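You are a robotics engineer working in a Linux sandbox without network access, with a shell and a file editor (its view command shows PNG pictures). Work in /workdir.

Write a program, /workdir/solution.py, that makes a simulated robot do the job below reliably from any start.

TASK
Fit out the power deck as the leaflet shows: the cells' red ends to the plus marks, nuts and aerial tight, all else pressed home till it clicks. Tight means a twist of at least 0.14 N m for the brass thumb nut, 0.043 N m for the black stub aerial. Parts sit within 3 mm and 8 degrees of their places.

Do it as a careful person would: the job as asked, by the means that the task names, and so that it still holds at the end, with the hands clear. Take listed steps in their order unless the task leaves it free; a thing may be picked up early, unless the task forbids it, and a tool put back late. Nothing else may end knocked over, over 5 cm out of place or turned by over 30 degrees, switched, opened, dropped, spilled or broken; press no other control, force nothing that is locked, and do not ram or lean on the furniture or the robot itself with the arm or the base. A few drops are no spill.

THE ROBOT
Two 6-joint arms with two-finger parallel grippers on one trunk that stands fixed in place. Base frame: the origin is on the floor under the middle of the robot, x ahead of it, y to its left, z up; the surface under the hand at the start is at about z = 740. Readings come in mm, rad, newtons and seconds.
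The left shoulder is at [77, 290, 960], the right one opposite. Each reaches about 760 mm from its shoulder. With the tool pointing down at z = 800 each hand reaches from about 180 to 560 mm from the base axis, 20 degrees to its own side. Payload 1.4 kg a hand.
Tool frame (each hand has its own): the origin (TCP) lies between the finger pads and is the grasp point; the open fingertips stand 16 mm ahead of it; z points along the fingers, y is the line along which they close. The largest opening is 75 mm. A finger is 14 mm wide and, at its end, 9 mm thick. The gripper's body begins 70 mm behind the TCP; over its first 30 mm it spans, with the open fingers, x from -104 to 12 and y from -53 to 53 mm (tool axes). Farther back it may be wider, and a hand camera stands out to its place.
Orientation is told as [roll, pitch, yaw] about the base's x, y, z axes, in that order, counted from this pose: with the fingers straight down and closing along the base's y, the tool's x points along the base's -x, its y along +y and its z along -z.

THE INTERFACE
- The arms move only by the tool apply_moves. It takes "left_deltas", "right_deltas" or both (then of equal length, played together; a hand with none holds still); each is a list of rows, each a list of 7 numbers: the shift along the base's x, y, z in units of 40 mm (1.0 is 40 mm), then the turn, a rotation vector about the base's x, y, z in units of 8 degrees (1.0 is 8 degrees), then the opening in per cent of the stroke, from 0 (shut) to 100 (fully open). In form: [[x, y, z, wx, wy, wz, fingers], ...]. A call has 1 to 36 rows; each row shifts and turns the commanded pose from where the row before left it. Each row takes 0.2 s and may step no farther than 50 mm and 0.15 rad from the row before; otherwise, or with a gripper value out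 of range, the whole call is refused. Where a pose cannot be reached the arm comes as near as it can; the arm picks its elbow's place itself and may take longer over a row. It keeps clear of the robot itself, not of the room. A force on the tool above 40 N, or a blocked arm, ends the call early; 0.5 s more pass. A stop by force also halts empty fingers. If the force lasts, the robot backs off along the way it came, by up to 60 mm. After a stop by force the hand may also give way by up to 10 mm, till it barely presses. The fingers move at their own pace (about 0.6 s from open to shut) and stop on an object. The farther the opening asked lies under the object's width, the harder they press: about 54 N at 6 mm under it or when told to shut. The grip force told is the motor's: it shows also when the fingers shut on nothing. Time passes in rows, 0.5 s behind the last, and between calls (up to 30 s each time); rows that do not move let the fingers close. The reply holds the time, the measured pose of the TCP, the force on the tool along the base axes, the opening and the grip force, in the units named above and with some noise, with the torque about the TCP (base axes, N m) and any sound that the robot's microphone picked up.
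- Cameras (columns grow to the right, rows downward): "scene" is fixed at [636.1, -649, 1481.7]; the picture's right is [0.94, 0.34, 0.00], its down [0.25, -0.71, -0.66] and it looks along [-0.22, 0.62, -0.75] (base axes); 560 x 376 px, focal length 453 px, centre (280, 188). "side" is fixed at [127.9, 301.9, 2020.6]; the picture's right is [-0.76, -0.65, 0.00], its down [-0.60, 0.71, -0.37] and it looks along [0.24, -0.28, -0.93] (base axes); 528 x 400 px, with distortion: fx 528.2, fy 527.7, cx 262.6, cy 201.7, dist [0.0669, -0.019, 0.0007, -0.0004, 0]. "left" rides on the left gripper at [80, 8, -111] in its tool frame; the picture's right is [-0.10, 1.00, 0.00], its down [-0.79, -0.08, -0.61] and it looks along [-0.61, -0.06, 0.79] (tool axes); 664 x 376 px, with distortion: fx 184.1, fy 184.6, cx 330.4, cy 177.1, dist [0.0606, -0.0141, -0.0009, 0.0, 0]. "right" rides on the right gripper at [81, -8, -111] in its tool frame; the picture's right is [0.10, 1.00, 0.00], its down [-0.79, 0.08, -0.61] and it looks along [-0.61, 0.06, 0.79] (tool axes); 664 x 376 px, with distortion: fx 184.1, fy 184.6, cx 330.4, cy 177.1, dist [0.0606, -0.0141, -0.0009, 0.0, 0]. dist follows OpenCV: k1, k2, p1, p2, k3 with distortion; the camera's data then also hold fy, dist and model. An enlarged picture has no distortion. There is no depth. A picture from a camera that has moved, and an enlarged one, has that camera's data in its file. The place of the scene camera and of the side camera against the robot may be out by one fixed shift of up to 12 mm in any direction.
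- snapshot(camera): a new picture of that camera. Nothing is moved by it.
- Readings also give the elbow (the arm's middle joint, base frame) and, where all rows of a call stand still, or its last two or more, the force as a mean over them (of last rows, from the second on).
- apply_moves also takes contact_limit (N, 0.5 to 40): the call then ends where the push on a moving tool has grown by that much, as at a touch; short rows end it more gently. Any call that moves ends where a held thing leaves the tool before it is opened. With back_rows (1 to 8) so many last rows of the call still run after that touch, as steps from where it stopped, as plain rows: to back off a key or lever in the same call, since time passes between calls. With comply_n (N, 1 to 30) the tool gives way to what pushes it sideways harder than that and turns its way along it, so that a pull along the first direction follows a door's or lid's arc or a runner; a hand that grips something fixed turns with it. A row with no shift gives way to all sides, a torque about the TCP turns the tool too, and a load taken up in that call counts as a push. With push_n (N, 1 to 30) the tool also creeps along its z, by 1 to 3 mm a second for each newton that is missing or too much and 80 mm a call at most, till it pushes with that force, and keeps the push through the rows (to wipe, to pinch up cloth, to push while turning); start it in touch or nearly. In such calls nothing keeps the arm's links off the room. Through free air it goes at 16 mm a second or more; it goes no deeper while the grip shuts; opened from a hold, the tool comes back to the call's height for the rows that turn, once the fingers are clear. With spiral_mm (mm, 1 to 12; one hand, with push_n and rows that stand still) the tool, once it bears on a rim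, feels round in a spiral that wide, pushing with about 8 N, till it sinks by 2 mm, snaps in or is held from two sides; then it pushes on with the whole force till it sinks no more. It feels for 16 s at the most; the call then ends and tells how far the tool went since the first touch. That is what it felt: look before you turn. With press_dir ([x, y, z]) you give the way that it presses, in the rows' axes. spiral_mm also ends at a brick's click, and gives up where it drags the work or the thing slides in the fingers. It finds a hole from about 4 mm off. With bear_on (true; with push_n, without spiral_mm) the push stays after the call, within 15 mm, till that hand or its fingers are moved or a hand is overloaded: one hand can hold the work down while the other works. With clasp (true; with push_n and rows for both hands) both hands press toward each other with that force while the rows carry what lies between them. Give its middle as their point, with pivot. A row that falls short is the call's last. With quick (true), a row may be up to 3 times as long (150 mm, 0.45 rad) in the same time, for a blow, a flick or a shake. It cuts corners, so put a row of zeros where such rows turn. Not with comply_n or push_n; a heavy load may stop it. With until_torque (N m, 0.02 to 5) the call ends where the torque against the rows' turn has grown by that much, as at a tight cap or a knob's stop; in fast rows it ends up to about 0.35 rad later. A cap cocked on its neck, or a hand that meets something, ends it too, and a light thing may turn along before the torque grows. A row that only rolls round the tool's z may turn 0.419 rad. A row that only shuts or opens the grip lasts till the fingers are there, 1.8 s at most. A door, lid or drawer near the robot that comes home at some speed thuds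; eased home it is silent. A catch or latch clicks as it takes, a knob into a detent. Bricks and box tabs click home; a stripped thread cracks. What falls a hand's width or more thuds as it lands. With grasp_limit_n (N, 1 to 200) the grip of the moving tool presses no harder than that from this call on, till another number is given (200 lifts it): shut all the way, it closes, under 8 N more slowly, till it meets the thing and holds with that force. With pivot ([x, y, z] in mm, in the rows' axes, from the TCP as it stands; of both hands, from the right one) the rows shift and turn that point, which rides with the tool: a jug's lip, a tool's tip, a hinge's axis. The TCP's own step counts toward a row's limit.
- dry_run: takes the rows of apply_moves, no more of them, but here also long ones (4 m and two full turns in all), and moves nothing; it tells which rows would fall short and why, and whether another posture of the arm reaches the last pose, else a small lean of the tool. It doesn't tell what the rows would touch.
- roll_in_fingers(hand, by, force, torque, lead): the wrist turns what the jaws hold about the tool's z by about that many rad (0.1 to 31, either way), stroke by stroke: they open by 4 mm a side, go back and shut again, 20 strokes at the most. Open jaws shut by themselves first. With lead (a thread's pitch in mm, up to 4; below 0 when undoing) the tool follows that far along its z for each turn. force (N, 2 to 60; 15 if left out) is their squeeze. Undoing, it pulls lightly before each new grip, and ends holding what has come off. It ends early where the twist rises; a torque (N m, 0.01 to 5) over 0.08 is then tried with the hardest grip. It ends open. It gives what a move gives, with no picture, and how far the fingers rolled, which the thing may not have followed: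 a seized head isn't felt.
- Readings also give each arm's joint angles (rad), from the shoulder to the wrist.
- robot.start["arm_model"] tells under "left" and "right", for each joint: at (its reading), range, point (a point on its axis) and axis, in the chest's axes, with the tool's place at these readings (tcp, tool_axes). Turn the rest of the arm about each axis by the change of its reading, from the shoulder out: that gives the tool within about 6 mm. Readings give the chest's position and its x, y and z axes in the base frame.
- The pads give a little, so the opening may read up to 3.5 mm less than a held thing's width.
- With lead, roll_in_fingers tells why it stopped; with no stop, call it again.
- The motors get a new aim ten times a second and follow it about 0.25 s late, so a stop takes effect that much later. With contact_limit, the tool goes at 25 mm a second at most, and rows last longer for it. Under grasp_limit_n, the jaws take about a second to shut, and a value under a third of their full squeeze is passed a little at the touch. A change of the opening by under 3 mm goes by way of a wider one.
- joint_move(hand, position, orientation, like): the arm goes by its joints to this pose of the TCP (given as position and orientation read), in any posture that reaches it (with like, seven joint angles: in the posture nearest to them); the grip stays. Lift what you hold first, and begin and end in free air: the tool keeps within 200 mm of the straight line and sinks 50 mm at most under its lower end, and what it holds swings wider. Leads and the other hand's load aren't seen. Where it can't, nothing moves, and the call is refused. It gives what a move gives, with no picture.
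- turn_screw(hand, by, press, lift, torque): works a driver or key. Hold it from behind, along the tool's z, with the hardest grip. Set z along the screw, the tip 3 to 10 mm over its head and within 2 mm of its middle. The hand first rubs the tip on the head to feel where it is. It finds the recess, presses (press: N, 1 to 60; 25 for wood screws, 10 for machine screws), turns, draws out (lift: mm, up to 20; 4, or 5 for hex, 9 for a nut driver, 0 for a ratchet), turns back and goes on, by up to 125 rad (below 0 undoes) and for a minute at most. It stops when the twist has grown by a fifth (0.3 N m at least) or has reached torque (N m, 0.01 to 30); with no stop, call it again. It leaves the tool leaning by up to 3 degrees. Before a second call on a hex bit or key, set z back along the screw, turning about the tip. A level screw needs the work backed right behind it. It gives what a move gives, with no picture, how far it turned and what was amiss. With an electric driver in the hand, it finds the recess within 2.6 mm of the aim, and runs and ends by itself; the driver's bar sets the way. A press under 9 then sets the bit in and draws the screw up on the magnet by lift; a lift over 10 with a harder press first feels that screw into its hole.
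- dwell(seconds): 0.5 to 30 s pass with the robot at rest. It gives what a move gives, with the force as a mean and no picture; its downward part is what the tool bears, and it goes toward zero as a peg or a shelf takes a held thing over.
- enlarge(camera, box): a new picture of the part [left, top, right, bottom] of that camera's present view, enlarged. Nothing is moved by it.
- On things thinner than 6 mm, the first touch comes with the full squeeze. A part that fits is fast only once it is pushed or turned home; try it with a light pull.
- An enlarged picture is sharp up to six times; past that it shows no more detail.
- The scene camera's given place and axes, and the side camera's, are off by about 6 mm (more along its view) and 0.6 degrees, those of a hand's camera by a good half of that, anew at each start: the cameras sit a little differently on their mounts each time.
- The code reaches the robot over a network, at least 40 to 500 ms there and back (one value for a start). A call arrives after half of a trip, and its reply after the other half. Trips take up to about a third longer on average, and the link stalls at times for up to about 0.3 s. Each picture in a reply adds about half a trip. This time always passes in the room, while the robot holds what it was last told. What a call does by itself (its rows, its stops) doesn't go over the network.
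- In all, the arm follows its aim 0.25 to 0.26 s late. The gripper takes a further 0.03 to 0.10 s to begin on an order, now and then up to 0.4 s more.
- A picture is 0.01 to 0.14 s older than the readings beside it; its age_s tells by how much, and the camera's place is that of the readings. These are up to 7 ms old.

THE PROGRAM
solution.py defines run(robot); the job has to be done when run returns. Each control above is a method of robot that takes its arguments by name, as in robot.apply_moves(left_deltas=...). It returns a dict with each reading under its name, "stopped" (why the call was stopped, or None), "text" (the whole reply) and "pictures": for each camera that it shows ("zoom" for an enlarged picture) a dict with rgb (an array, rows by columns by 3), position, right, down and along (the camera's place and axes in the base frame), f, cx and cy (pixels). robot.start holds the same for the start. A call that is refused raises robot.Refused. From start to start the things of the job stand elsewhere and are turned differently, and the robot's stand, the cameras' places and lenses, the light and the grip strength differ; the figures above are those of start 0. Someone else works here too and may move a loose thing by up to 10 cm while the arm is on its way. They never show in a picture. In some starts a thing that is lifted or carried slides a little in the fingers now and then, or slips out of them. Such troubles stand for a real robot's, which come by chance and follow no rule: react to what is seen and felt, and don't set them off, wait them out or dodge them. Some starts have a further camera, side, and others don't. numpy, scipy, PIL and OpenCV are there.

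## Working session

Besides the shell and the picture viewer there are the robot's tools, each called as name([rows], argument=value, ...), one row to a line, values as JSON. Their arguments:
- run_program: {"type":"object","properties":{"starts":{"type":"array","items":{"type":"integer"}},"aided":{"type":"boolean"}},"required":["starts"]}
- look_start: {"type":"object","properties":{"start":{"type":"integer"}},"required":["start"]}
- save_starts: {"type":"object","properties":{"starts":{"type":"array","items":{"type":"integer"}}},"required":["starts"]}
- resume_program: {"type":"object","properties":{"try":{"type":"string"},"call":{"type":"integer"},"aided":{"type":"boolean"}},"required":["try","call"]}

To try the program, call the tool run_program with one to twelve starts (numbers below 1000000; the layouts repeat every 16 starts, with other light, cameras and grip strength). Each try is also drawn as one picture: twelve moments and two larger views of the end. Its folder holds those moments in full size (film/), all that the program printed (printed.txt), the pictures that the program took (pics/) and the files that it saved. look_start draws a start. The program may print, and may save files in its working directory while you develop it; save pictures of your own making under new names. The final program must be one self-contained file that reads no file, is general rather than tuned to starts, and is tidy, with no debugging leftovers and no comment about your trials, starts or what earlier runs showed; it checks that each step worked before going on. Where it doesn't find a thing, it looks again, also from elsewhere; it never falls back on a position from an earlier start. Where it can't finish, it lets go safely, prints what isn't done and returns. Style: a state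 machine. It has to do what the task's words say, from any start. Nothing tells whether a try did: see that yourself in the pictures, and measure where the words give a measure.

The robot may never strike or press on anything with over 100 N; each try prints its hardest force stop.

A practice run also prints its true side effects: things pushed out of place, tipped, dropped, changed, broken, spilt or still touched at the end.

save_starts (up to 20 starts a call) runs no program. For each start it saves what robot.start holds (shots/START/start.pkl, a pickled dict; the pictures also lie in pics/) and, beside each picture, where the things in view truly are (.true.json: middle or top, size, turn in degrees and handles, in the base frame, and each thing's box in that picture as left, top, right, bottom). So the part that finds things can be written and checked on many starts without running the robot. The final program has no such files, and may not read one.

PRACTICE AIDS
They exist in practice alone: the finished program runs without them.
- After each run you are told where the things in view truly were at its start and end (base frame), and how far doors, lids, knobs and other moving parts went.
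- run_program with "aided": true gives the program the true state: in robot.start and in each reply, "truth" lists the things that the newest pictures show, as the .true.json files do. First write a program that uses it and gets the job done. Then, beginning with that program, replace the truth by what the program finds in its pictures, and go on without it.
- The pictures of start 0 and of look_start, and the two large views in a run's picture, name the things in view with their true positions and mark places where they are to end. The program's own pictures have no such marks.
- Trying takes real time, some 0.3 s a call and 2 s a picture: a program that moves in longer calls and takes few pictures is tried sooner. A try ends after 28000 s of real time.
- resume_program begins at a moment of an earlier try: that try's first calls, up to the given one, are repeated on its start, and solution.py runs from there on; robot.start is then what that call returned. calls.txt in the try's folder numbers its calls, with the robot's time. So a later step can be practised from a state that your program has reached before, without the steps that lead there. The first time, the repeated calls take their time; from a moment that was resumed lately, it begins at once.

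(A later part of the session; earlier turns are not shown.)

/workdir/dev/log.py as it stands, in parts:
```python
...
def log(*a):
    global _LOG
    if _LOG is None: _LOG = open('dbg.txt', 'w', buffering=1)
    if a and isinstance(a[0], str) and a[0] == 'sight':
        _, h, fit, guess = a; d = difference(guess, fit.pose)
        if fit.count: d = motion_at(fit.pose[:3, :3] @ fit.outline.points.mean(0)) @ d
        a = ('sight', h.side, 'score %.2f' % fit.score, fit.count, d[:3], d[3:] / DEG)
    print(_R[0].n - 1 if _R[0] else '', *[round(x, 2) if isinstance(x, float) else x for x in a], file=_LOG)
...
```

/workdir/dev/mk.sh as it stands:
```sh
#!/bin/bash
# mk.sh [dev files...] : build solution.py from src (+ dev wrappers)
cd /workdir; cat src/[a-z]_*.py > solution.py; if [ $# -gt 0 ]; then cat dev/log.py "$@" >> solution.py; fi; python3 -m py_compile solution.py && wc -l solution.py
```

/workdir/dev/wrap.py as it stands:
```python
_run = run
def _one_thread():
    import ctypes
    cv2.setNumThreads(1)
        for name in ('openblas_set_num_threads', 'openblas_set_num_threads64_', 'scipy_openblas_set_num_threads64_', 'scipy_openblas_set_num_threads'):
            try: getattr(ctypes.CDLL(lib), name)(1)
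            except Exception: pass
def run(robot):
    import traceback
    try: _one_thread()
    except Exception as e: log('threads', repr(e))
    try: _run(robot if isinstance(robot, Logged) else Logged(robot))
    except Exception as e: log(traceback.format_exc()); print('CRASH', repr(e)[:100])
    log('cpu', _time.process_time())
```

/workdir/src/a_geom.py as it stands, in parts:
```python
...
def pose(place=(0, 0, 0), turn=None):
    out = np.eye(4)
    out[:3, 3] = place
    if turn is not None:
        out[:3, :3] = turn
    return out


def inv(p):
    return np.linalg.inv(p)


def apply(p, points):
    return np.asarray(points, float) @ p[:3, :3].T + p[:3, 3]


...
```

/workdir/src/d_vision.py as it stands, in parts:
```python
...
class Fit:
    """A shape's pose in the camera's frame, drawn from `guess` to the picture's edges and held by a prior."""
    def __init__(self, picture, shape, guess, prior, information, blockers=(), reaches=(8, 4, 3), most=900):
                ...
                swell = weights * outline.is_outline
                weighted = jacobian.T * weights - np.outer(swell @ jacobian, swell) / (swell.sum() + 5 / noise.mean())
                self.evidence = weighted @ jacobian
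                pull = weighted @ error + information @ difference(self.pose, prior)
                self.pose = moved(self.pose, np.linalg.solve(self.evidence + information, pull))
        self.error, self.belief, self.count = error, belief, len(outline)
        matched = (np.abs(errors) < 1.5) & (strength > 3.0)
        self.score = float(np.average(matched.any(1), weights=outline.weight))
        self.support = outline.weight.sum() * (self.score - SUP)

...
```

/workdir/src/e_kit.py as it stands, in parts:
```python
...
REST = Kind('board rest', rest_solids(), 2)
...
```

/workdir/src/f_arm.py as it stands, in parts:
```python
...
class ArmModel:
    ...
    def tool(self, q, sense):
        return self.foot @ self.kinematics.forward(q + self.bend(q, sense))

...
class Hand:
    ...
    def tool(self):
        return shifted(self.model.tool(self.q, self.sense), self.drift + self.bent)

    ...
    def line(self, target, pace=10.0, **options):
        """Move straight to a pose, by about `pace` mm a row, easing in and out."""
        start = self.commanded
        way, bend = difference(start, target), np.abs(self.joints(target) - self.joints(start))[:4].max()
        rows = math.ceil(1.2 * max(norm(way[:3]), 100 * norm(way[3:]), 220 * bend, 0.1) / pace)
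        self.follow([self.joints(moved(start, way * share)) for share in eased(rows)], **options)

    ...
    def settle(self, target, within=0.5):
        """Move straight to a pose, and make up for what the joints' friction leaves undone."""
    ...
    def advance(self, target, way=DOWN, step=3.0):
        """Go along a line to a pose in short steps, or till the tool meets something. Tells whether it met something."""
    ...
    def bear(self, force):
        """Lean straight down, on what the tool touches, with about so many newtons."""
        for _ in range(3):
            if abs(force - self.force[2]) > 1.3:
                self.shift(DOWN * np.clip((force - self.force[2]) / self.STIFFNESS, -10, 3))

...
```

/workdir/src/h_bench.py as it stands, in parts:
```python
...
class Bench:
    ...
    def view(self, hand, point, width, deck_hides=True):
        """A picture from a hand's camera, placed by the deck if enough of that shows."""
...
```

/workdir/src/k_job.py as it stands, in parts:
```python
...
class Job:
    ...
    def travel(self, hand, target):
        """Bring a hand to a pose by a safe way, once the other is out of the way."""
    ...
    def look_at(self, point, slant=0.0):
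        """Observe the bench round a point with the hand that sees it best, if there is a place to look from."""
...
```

```bash
cd /workdir
cat > dev/e9.py <<'EOF'
import re as _re
def probe(self):
    n=int(_re.findall(r'start(\d+)',_os.getcwd())[-1]); b=self.bench; D=b.deck; hand=self.hands[0]
    k=[97,98,101,104].index(n)
    P=[(x,y) for y in (4,8,11,14,17) for x in (-10,-16,-22,-28,-34,-42)]+[(10,y) for y in (8,11,14)]
    P=[(10,4)]+P[k::4]
    hand.opening=10
    for x,y in P:
        corner=np.array([-95.7,-47.4,23.3])
        R=np.array([[0,-1,0],[-1,0,0],[0,0,-1.]]).T
        at=lambda z:D@pose(corner-R@[x,-(5+y),z],R)
        self.travel(hand,at(34)); b.view(hand,apply(D,corner),200); hand.settle(at(24),within=.6)
        met=hand.advance(at(-3),step=3)
        if met: hand.bear(5)
        c=apply(inv(hand.tool),apply(D,corner)); log('PROBE',x,y,met,'x %.1f y %.1f z %.1f'%(c[0],-c[1]-hand.gap/2,c[2]),'F',hand.force@hand.tool[:3,:3],'T',hand.torque@hand.tool[:3,:3])
        hand.line(at(34))
    return self.finish
def survey(self):
    if not hasattr(self,'once'):
        self.once=1; self.look_at(apply(self.bench.deck,[-110,-60,0]))
    return self.probe
Job.probe=probe; Job.survey=survey
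EOF
sed -i 's/self.score - SUP/self.score - 0.4/' src/d_vision.py; dev/mk.sh dev/x_run.py dev/e9.py dev/wrap.py
```

```text
2745 solution.py
```

run_program(starts=[97,98,101,104], aided=true)

```text
start 97: the program ran to its end; ended at 284 s after 187 calls; force stops 0; side effects: none; picture: runs/020_start97/film.png
truly, at the start (base frame, mm): green main board middle [544.0, 176.0, 755.0], turned -102.0 degrees; brass thumb nut middle [454.0, 242.0, 749.0], turned 72.0 degrees; brass thumb nut middle [465.0, 160.0, 749.0], turned -178.0 degrees; teal round cell middle [500.0, -106.0, 749.0], turned -164.0 degrees; teal round cell middle [569.0, 36.0, 757.0], turned -97.0 degrees; orange cell clamp middle [467.0, -219.0, 745.0], turned -65.0 degrees; finned motor driver middle [353.0, -177.0, 750.0], turned 135.0 degrees; finned motor driver middle [306.0, -110.0, 750.0], turned 84.0 degrees; green charger module middle [519.0, -278.0, 748.0], turned -169.0 degrees; red fuse middle [276.0, -68.0, 743.0], turned 78.0 degrees; blue fuse middle [555.0, -230.0, 743.0], turned 15.0 degrees; black relay middle [286.0, 23.0, 752.0], turned 64.0 degrees; grey radio receiver middle [284.0, 132.0, 750.0], turned 62.0 degrees; black stub aerial middle [596.0, -137.0, 771.0], turned 145.0 degrees; yellow arming link middle [586.0, -91.0, 756.0], turned 125.0 degrees; cream power deck middle [380.0, 40.0, 761.0], turned -90.0 degrees
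truly, at the end (base frame, mm): green main board middle [544.0, 176.0, 755.0], turned -102.0 degrees; brass thumb nut middle [454.0, 242.0, 749.0], turned 72.0 degrees; brass thumb nut middle [465.0, 160.0, 749.0], turned -178.0 degrees; teal round cell middle [500.0, -106.0, 749.0], turned -164.0 degrees; teal round cell middle [569.0, 36.0, 757.0], turned -97.0 degrees; orange cell clamp middle [467.0, -219.0, 745.0], turned -65.0 degrees; finned motor driver middle [353.0, -177.0, 750.0], turned 135.0 degrees; finned motor driver middle [306.0, -110.0, 750.0], turned 84.0 degrees; green charger module middle [519.0, -278.0, 748.0], turned -169.0 degrees; red fuse middle [276.0, -68.0, 743.0], turned 78.0 degrees; blue fuse middle [555.0, -230.0, 743.0], turned 15.0 degrees; black relay middle [286.0, 23.0, 752.0], turned 64.0 degrees; grey radio receiver middle [284.0, 133.0, 750.0], turned 63.0 degrees; black stub aerial middle [596.0, -137.0, 771.0], turned 145.0 degrees; yellow arming link middle [586.0, -91.0, 756.0], turned 125.0 degrees; pickup rear right wheel middle [352.0, -494.0, 766.0], turned to 0.0 degrees (shut 0.0, open 360.0)
truly, parts that move: pickup rear right wheel turns from 0 (shut) to 360 (open) degrees: 0 at the start, 0 to 0 on the way, 0 at the end
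END None 15

start 98: the program ran to its end; ended at 313 s after 169 calls; force stops 0; side effects: none; picture: runs/020_start98/film.png
truly, at the start (base frame, mm): green main board middle [553.0, 234.0, 755.0], turned -94.0 degrees; brass thumb nut middle [289.0, 199.0, 749.0], turned -152.0 degrees; brass thumb nut middle [412.0, 217.0, 749.0], turned 126.0 degrees; teal round cell middle [487.0, -123.0, 749.0], turned -58.0 degrees; teal round cell middle [486.0, 178.0, 749.0], turned -102.0 degrees; orange cell clamp middle [697.0, -243.0, 745.0], turned 129.0 degrees; finned motor driver middle [264.0, -29.0, 750.0], turned -113.0 degrees; finned motor driver middle [471.0, 43.0, 750.0], turned -75.0 degrees; green charger module middle [282.0, -96.0, 748.0], turned 91.0 degrees; red fuse middle [345.0, 269.0, 743.0], turned -82.0 degrees; blue fuse middle [391.0, -113.0, 743.0], turned -26.0 degrees; black relay middle [283.0, 34.0, 752.0], turned 180.0 degrees; grey radio receiver middle [396.0, 274.0, 750.0], turned 104.0 degrees; black stub aerial middle [591.0, -83.0, 771.0], turned 148.0 degrees; yellow arming link middle [389.0, -209.0, 756.0], turned -55.0 degrees; cream power deck middle [380.0, 40.0, 761.0], turned -90.0 degrees
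truly, at the end (base frame, mm): green main board middle [553.0, 234.0, 755.0], turned -94.0 degrees; brass thumb nut middle [289.0, 199.0, 749.0], turned -152.0 degrees; brass thumb nut middle [412.0, 217.0, 749.0], turned 126.0 degrees; teal round cell middle [487.0, -123.0, 749.0], turned -58.0 degrees; teal round cell middle [486.0, 178.0, 749.0], turned -102.0 degrees; orange cell clamp middle [697.0, -243.0, 745.0], turned 129.0 degrees; finned motor driver middle [264.0, -29.0, 750.0], turned -113.0 degrees; finned motor driver middle [471.0, 43.0, 750.0], turned -75.0 degrees; green charger module middle [282.0, -96.0, 748.0], turned 91.0 degrees; red fuse middle [345.0, 269.0, 743.0], turned -82.0 degrees; blue fuse middle [391.0, -113.0, 743.0], turned -26.0 degrees; black relay middle [283.0, 34.0, 752.0], turned 180.0 degrees; grey radio receiver middle [396.0, 274.0, 750.0], turned 104.0 degrees; black stub aerial middle [591.0, -83.0, 771.0], turned 148.0 degrees; yellow arming link middle [389.0, -209.0, 756.0], turned -55.0 degrees; pickup rear right wheel middle [352.0, -494.0, 766.0], turned to 0.0 degrees (shut 0.0, open 360.0)
truly, parts that move: pickup rear right wheel turns from 0 (shut) to 360 (open) degrees: 0 at the start, 0 to 0 on the way, 0 at the end
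END None 15

start 101: the program ran to its end; ended at 267 s after 166 calls; force stops 0; side effects: none; picture: runs/020_start101/film.png
truly, at the start (base frame, mm): green main board middle [591.0, 189.0, 755.0], turned -103.0 degrees; brass thumb nut middle [394.0, 212.0, 749.0], turned -27.0 degrees; brass thumb nut middle [645.0, 38.0, 749.0], turned -102.0 degrees; teal round cell middle [474.0, -123.0, 749.0], turned -96.0 degrees; teal round cell middle [290.0, 59.0, 749.0], turned -76.0 degrees; orange cell clamp middle [404.0, -213.0, 745.0], turned 166.0 degrees; finned motor driver middle [466.0, -26.0, 750.0], turned 167.0 degrees; finned motor driver middle [610.0, -224.0, 750.0], turned -137.0 degrees; green charger module middle [316.0, -124.0, 748.0], turned -4.0 degrees; red fuse middle [544.0, -259.0, 743.0], turned -61.0 degrees; blue fuse middle [496.0, 145.0, 743.0], turned -130.0 degrees; black relay middle [289.0, 123.0, 752.0], turned 117.0 degrees; grey radio receiver middle [346.0, 273.0, 750.0], turned 32.0 degrees; black stub aerial middle [561.0, -152.0, 771.0], turned 161.0 degrees; yellow arming link middle [652.0, -56.0, 756.0], turned -117.0 degrees; cream power deck middle [380.0, 40.0, 761.0], turned -90.0 degrees
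truly, at the end (base frame, mm): green main board middle [591.0, 189.0, 755.0], turned -103.0 degrees; brass thumb nut middle [394.0, 212.0, 749.0], turned -27.0 degrees; brass thumb nut middle [645.0, 38.0, 749.0], turned -102.0 degrees; teal round cell middle [474.0, -123.0, 749.0], turned -96.0 degrees; teal round cell middle [290.0, 59.0, 749.0], turned -76.0 degrees; orange cell clamp middle [404.0, -213.0, 745.0], turned 166.0 degrees; finned motor driver middle [466.0, -26.0, 750.0], turned 167.0 degrees; finned motor driver middle [610.0, -224.0, 750.0], turned -137.0 degrees; green charger module middle [316.0, -124.0, 748.0], turned -4.0 degrees; red fuse middle [544.0, -259.0, 743.0], turned -61.0 degrees; blue fuse middle [496.0, 145.0, 743.0], turned -130.0 degrees; black relay middle [289.0, 123.0, 752.0], turned 117.0 degrees; grey radio receiver middle [346.0, 273.0, 750.0], turned 32.0 degrees; black stub aerial middle [561.0, -152.0, 771.0], turned 161.0 degrees; yellow arming link middle [652.0, -56.0, 756.0], turned -117.0 degrees; pickup rear right wheel middle [352.0, -494.0, 766.0], turned to 0.0 degrees (shut 0.0, open 360.0)
truly, parts that move: pickup rear right wheel turns from 0 (shut) to 360 (open) degrees: 0 at the start, 0 to 0 on the way, 0 at the end
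END None 15

start 104: the program ran to its end; ended at 262 s after 166 calls; force stops 0; side effects: none; picture: runs/020_start104/film.png
truly, at the start (base frame, mm): green main board middle [486.0, 244.0, 755.0], turned -93.0 degrees; brass thumb nut middle [574.0, 181.0, 749.0], turned -65.0 degrees; brass thumb nut middle [384.0, 241.0, 749.0], turned -169.0 degrees; teal round cell middle [286.0, 48.0, 749.0], turned 77.0 degrees; teal round cell middle [514.0, -71.0, 749.0], turned -67.0 degrees; orange cell clamp middle [529.0, -261.0, 745.0], turned 79.0 degrees; finned motor driver middle [529.0, -171.0, 750.0], turned 112.0 degrees; finned motor driver middle [338.0, -157.0, 750.0], turned -96.0 degrees; green charger module middle [490.0, 142.0, 748.0], turned -45.0 degrees; red fuse middle [310.0, 244.0, 743.0], turned -137.0 degrees; blue fuse middle [285.0, -17.0, 743.0], turned -158.0 degrees; black relay middle [382.0, -212.0, 752.0], turned 91.0 degrees; grey radio receiver middle [626.0, 75.0, 750.0], turned -93.0 degrees; black stub aerial middle [448.0, -215.0, 771.0], turned -170.0 degrees; yellow arming link middle [461.0, -122.0, 756.0], turned 86.0 degrees; pickup rear right wheel middle [352.0, -494.0, 766.0], turned to 0.0 degrees (shut 0.0, open 360.0)
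truly, at the end (base frame, mm): green main board middle [486.0, 244.0, 755.0], turned -93.0 degrees; brass thumb nut middle [574.0, 181.0, 749.0], turned -65.0 degrees; brass thumb nut middle [384.0, 241.0, 749.0], turned -169.0 degrees; teal round cell middle [286.0, 48.0, 749.0], turned 77.0 degrees; teal round cell middle [514.0, -71.0, 749.0], turned -67.0 degrees; orange cell clamp middle [529.0, -261.0, 745.0], turned 79.0 degrees; finned motor driver middle [529.0, -171.0, 750.0], turned 112.0 degrees; finned motor driver middle [338.0, -157.0, 750.0], turned -96.0 degrees; green charger module middle [490.0, 142.0, 748.0], turned -45.0 degrees; red fuse middle [310.0, 244.0, 743.0], turned -137.0 degrees; blue fuse middle [285.0, -17.0, 743.0], turned -158.0 degrees; black relay middle [382.0, -212.0, 752.0], turned 91.0 degrees; grey radio receiver middle [626.0, 75.0, 750.0], turned -93.0 degrees; black stub aerial middle [448.0, -215.0, 771.0], turned -170.0 degrees; yellow arming link middle [461.0, -122.0, 756.0], turned 86.0 degrees; pickup rear right wheel middle [352.0, -494.0, 766.0], turned to 0.0 degrees (shut 0.0, open 360.0)
truly, parts that move: pickup rear right wheel turns from 0 (shut) to 360 (open) degrees: 0 at the start, 0 to 0 on the way, 0 at the end
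END None 15
```

```bash
cd /workdir && grep -h PROBE runs/020_start*/dbg.txt; cat dev/e9.py; wc -l src/*.py
```

```text
55 PROBE 10 4 True x 9.3 y 4.1 z 16.2 F [-0.48  0.61 -4.1 ] T [0.04 0.04 0.04]
68 PROBE -22 4 True x -22.7 y 4.1 z 4.6 F [ 0.87  1.28 -5.7 ] T [ 0.02 -0.25 -0.  ]
81 PROBE -10 8 True x -9.5 y 7.7 z 4.8 F [-1.32 -0.35 -6.1 ] T [ 0.06 -0.11 -0.02]
92 PROBE -34 8 True x -36.4 y 9.2 z 8.0 F [-0.73  2.08 -6.2 ] T [ 0.1  -0.02 -0.03]
107 PROBE -22 11 False x -22.3 y 10.9 z -3.9 F [-0.53 -0.67 -0.61] T [-0.02  0.02 -0.05]
123 PROBE -10 14 True x -10.4 y 13.9 z -3.1 F [-2.5   0.02 -4.9 ] T [-0.01  0.   -0.06]
139 PROBE -34 14 False x -34.6 y 14.3 z -3.0 F [-0.12 -0.5  -0.9 ] T [-0.03 -0.01 -0.02]
153 PROBE -22 17 False x -22.7 y 16.8 z -2.7 F [ 0.48 -0.62 -1.3 ] T [-0.06 -0.01  0.01]
163 PROBE 10 8 True x 10.1 y 8.0 z 16.8 F [ 0.64  0.78 -5.3 ] T [ 0.02 -0.04 -0.05]
53 PROBE 10 4 True x 10.2 y 4.3 z 15.5 F [ 0.45  0.4  -5.1 ] T [0.05 0.01 0.02]
68 PROBE -28 4 True x -27.2 y 4.0 z 3.6 F [ 1.18 -0.16 -4.7 ] T [ 0.05 -0.12 -0.01]
81 PROBE -16 8 True x -15.6 y 8.9 z 5.1 F [ 0.14  0.2  -5.1 ] T [ 0.03 -0.19 -0.04]
96 PROBE -42 8 False x -41.4 y 8.6 z -2.6 F [ 0.93  0.55 -0.8 ] T [-0.01  0.02 -0.  ]
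109 PROBE -28 11 False x -27.9 y 11.8 z -3.0 F [-1.1   0.05 -0.7 ] T [ 0.    0.05 -0.02]
124 PROBE -16 14 False x -15.8 y 14.7 z -2.8 F [ 0.17 -0.61 -1.5 ] T [ 0.02  0.05 -0.02]
137 PROBE -42 14 False x -41.8 y 13.7 z -3.0 F [-0.68  0.43  0.1 ] T [ 0.01 -0.   -0.04]
150 PROBE -28 17 False x -27.8 y 17.4 z -3.3 F [ 0.06  1.2  -0.49] T [0.02 0.01 0.01]
163 PROBE 10 11 True x 10.3 y 11.2 z 1.9 F [-1.2  -0.04 -3.9 ] T [ 0.03 -0.07 -0.  ]
56 PROBE 10 4 True x 10.0 y 4.8 z 15.1 F [ 1.19  1.23 -5.3 ] T [ 0.03 -0.05 -0.02]
70 PROBE -10 4 True x -9.8 y 4.6 z 2.8 F [-0.1  -0.01 -4.  ] T [ 0.02 -0.18 -0.02]
86 PROBE -34 4 True x -32.8 y 5.0 z -1.9 F [-0.79 -0.63 -4.4 ] T [-0.01  0.01 -0.01]
101 PROBE -22 8 True x -21.8 y 8.6 z 3.5 F [ 0.99  0.51 -4.7 ] T [ 0.06 -0.15  0.03]
115 PROBE -10 11 False x -9.8 y 11.5 z -3.1 F [ 1.08  1.02 -0.1 ] T [ 0.01 -0.03  0.02]
130 PROBE -34 11 True x -34.0 y 11.1 z -1.9 F [ 0.6   0.71 -5.  ] T [ 0.05 -0.06  0.02]
143 PROBE -22 14 False x -21.8 y 14.4 z -2.7 F [ 0.01 -0.5  -0.2 ] T [-0.01  0.02 -0.  ]
157 PROBE -10 17 False x -9.3 y 17.3 z -3.7 F [ 0.  -0.1 -0.1] T [-0.02  0.01  0.02]
170 PROBE -34 17 True x -33.7 y 17.4 z -1.8 F [ 0.81  0.42 -4.6 ] T [ 0.07 -0.06 -0.02]
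184 PROBE 10 14 True x 11.2 y 15.3 z 0.9 F [-0.61  0.47 -4.7 ] T [ 0.09 -0.21  0.  ]
54 PROBE 10 4 True x 9.5 y 4.2 z 15.8 F [ 0.62  0.49 -4.7 ] T [ 0.02 -0.03 -0.02]
65 PROBE -16 4 True x -16.3 y 4.0 z 4.4 F [ 0.34  0.21 -4.9 ] T [ 0.09 -0.18 -0.01]
78 PROBE -42 4 False x -42.4 y 4.0 z -3.6 F [-1.71 -0.38  0.69] T [-0.01  0.   -0.01]
93 PROBE -28 8 True x -27.9 y 8.5 z 4.0 F [ 0.19 -0.2  -4.6 ] T [ 0.08 -0.19 -0.04]
109 PROBE -16 11 False x -16.4 y 10.9 z -3.2 F [ 0.19 -0.4  -0.5 ] T [-0.02 -0.01 -0.05]
122 PROBE -42 11 False x -42.5 y 10.6 z -2.7 F [ 0.01  0.2  -1.1 ] T [-0.   -0.01 -0.  ]
137 PROBE -28 14 False x -27.4 y 14.4 z -2.7 F [-0.3  0.4 -0.3] T [ 0.02 -0.01 -0.02]
152 PROBE -16 17 False x -16.0 y 17.3 z -2.6 F [ 0.    0.01 -1.7 ] T [-0.01  0.07  0.  ]
166 PROBE -42 17 False x -42.1 y 16.6 z -2.9 F [-0.9  -0.08 -1.  ] T [ 0.    0.   -0.03]
import re as _re
def probe(self):
    n=int(_re.findall(r'start(\d+)',_os.getcwd())[-1]); b=self.bench; D=b.deck; hand=self.hands[0]
    k=[97,98,101,104].index(n)
    P=[(x,y) for y in (4,8,11,14,17) for x in (-10,-16,-22,-28,-34,-42)]+[(10,y) for y in (8,11,14)]
    P=[(10,4)]+P[k::4]
    hand.opening=10
    for x,y in P:
        corner=np.array([-95.7,-47.4,23.3])
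        R=np.array([[0,-1,0],[-1,0,0],[0,0,-1.]]).T
        at=lambda z:D@pose(corner-R@[x,-(5+y),z],R)
        self.travel(hand,at(34)); b.view(hand,apply(D,corner),200); hand.settle(at(24),within=.6)
        met=hand.advance(at(-3),step=3)
        if met: hand.bear(5)
        c=apply(inv(hand.tool),apply(D,corner)); log('PROBE',x,y,met,'x %.1f y %.1f z %.1f'%(c[0],-c[1]-hand.gap/2,c[2]),'F',hand.force@hand.tool[:3,:3],'T',hand.torque@hand.tool[:3,:3])
        hand.line(at(34))
    return self.finish
def survey(self):
    if not hasattr(self,'once'):
        self.once=1; self.look_at(apply(self.bench.deck,[-110,-60,0]))
    return self.probe
Job.probe=probe; Job.survey=survey
   129 src/a_geom.py
    74 src/b_kin.py
   148 src/c_shapes.py
   343 src/d_vision.py
   242 src/e_kit.py
   328 src/f_arm.py
   164 src/g_find.py
   142 src/h_bench.py
    82 src/i_move.py
   273 src/j_plan.py
   702 src/k_job.py
  2627 total
```

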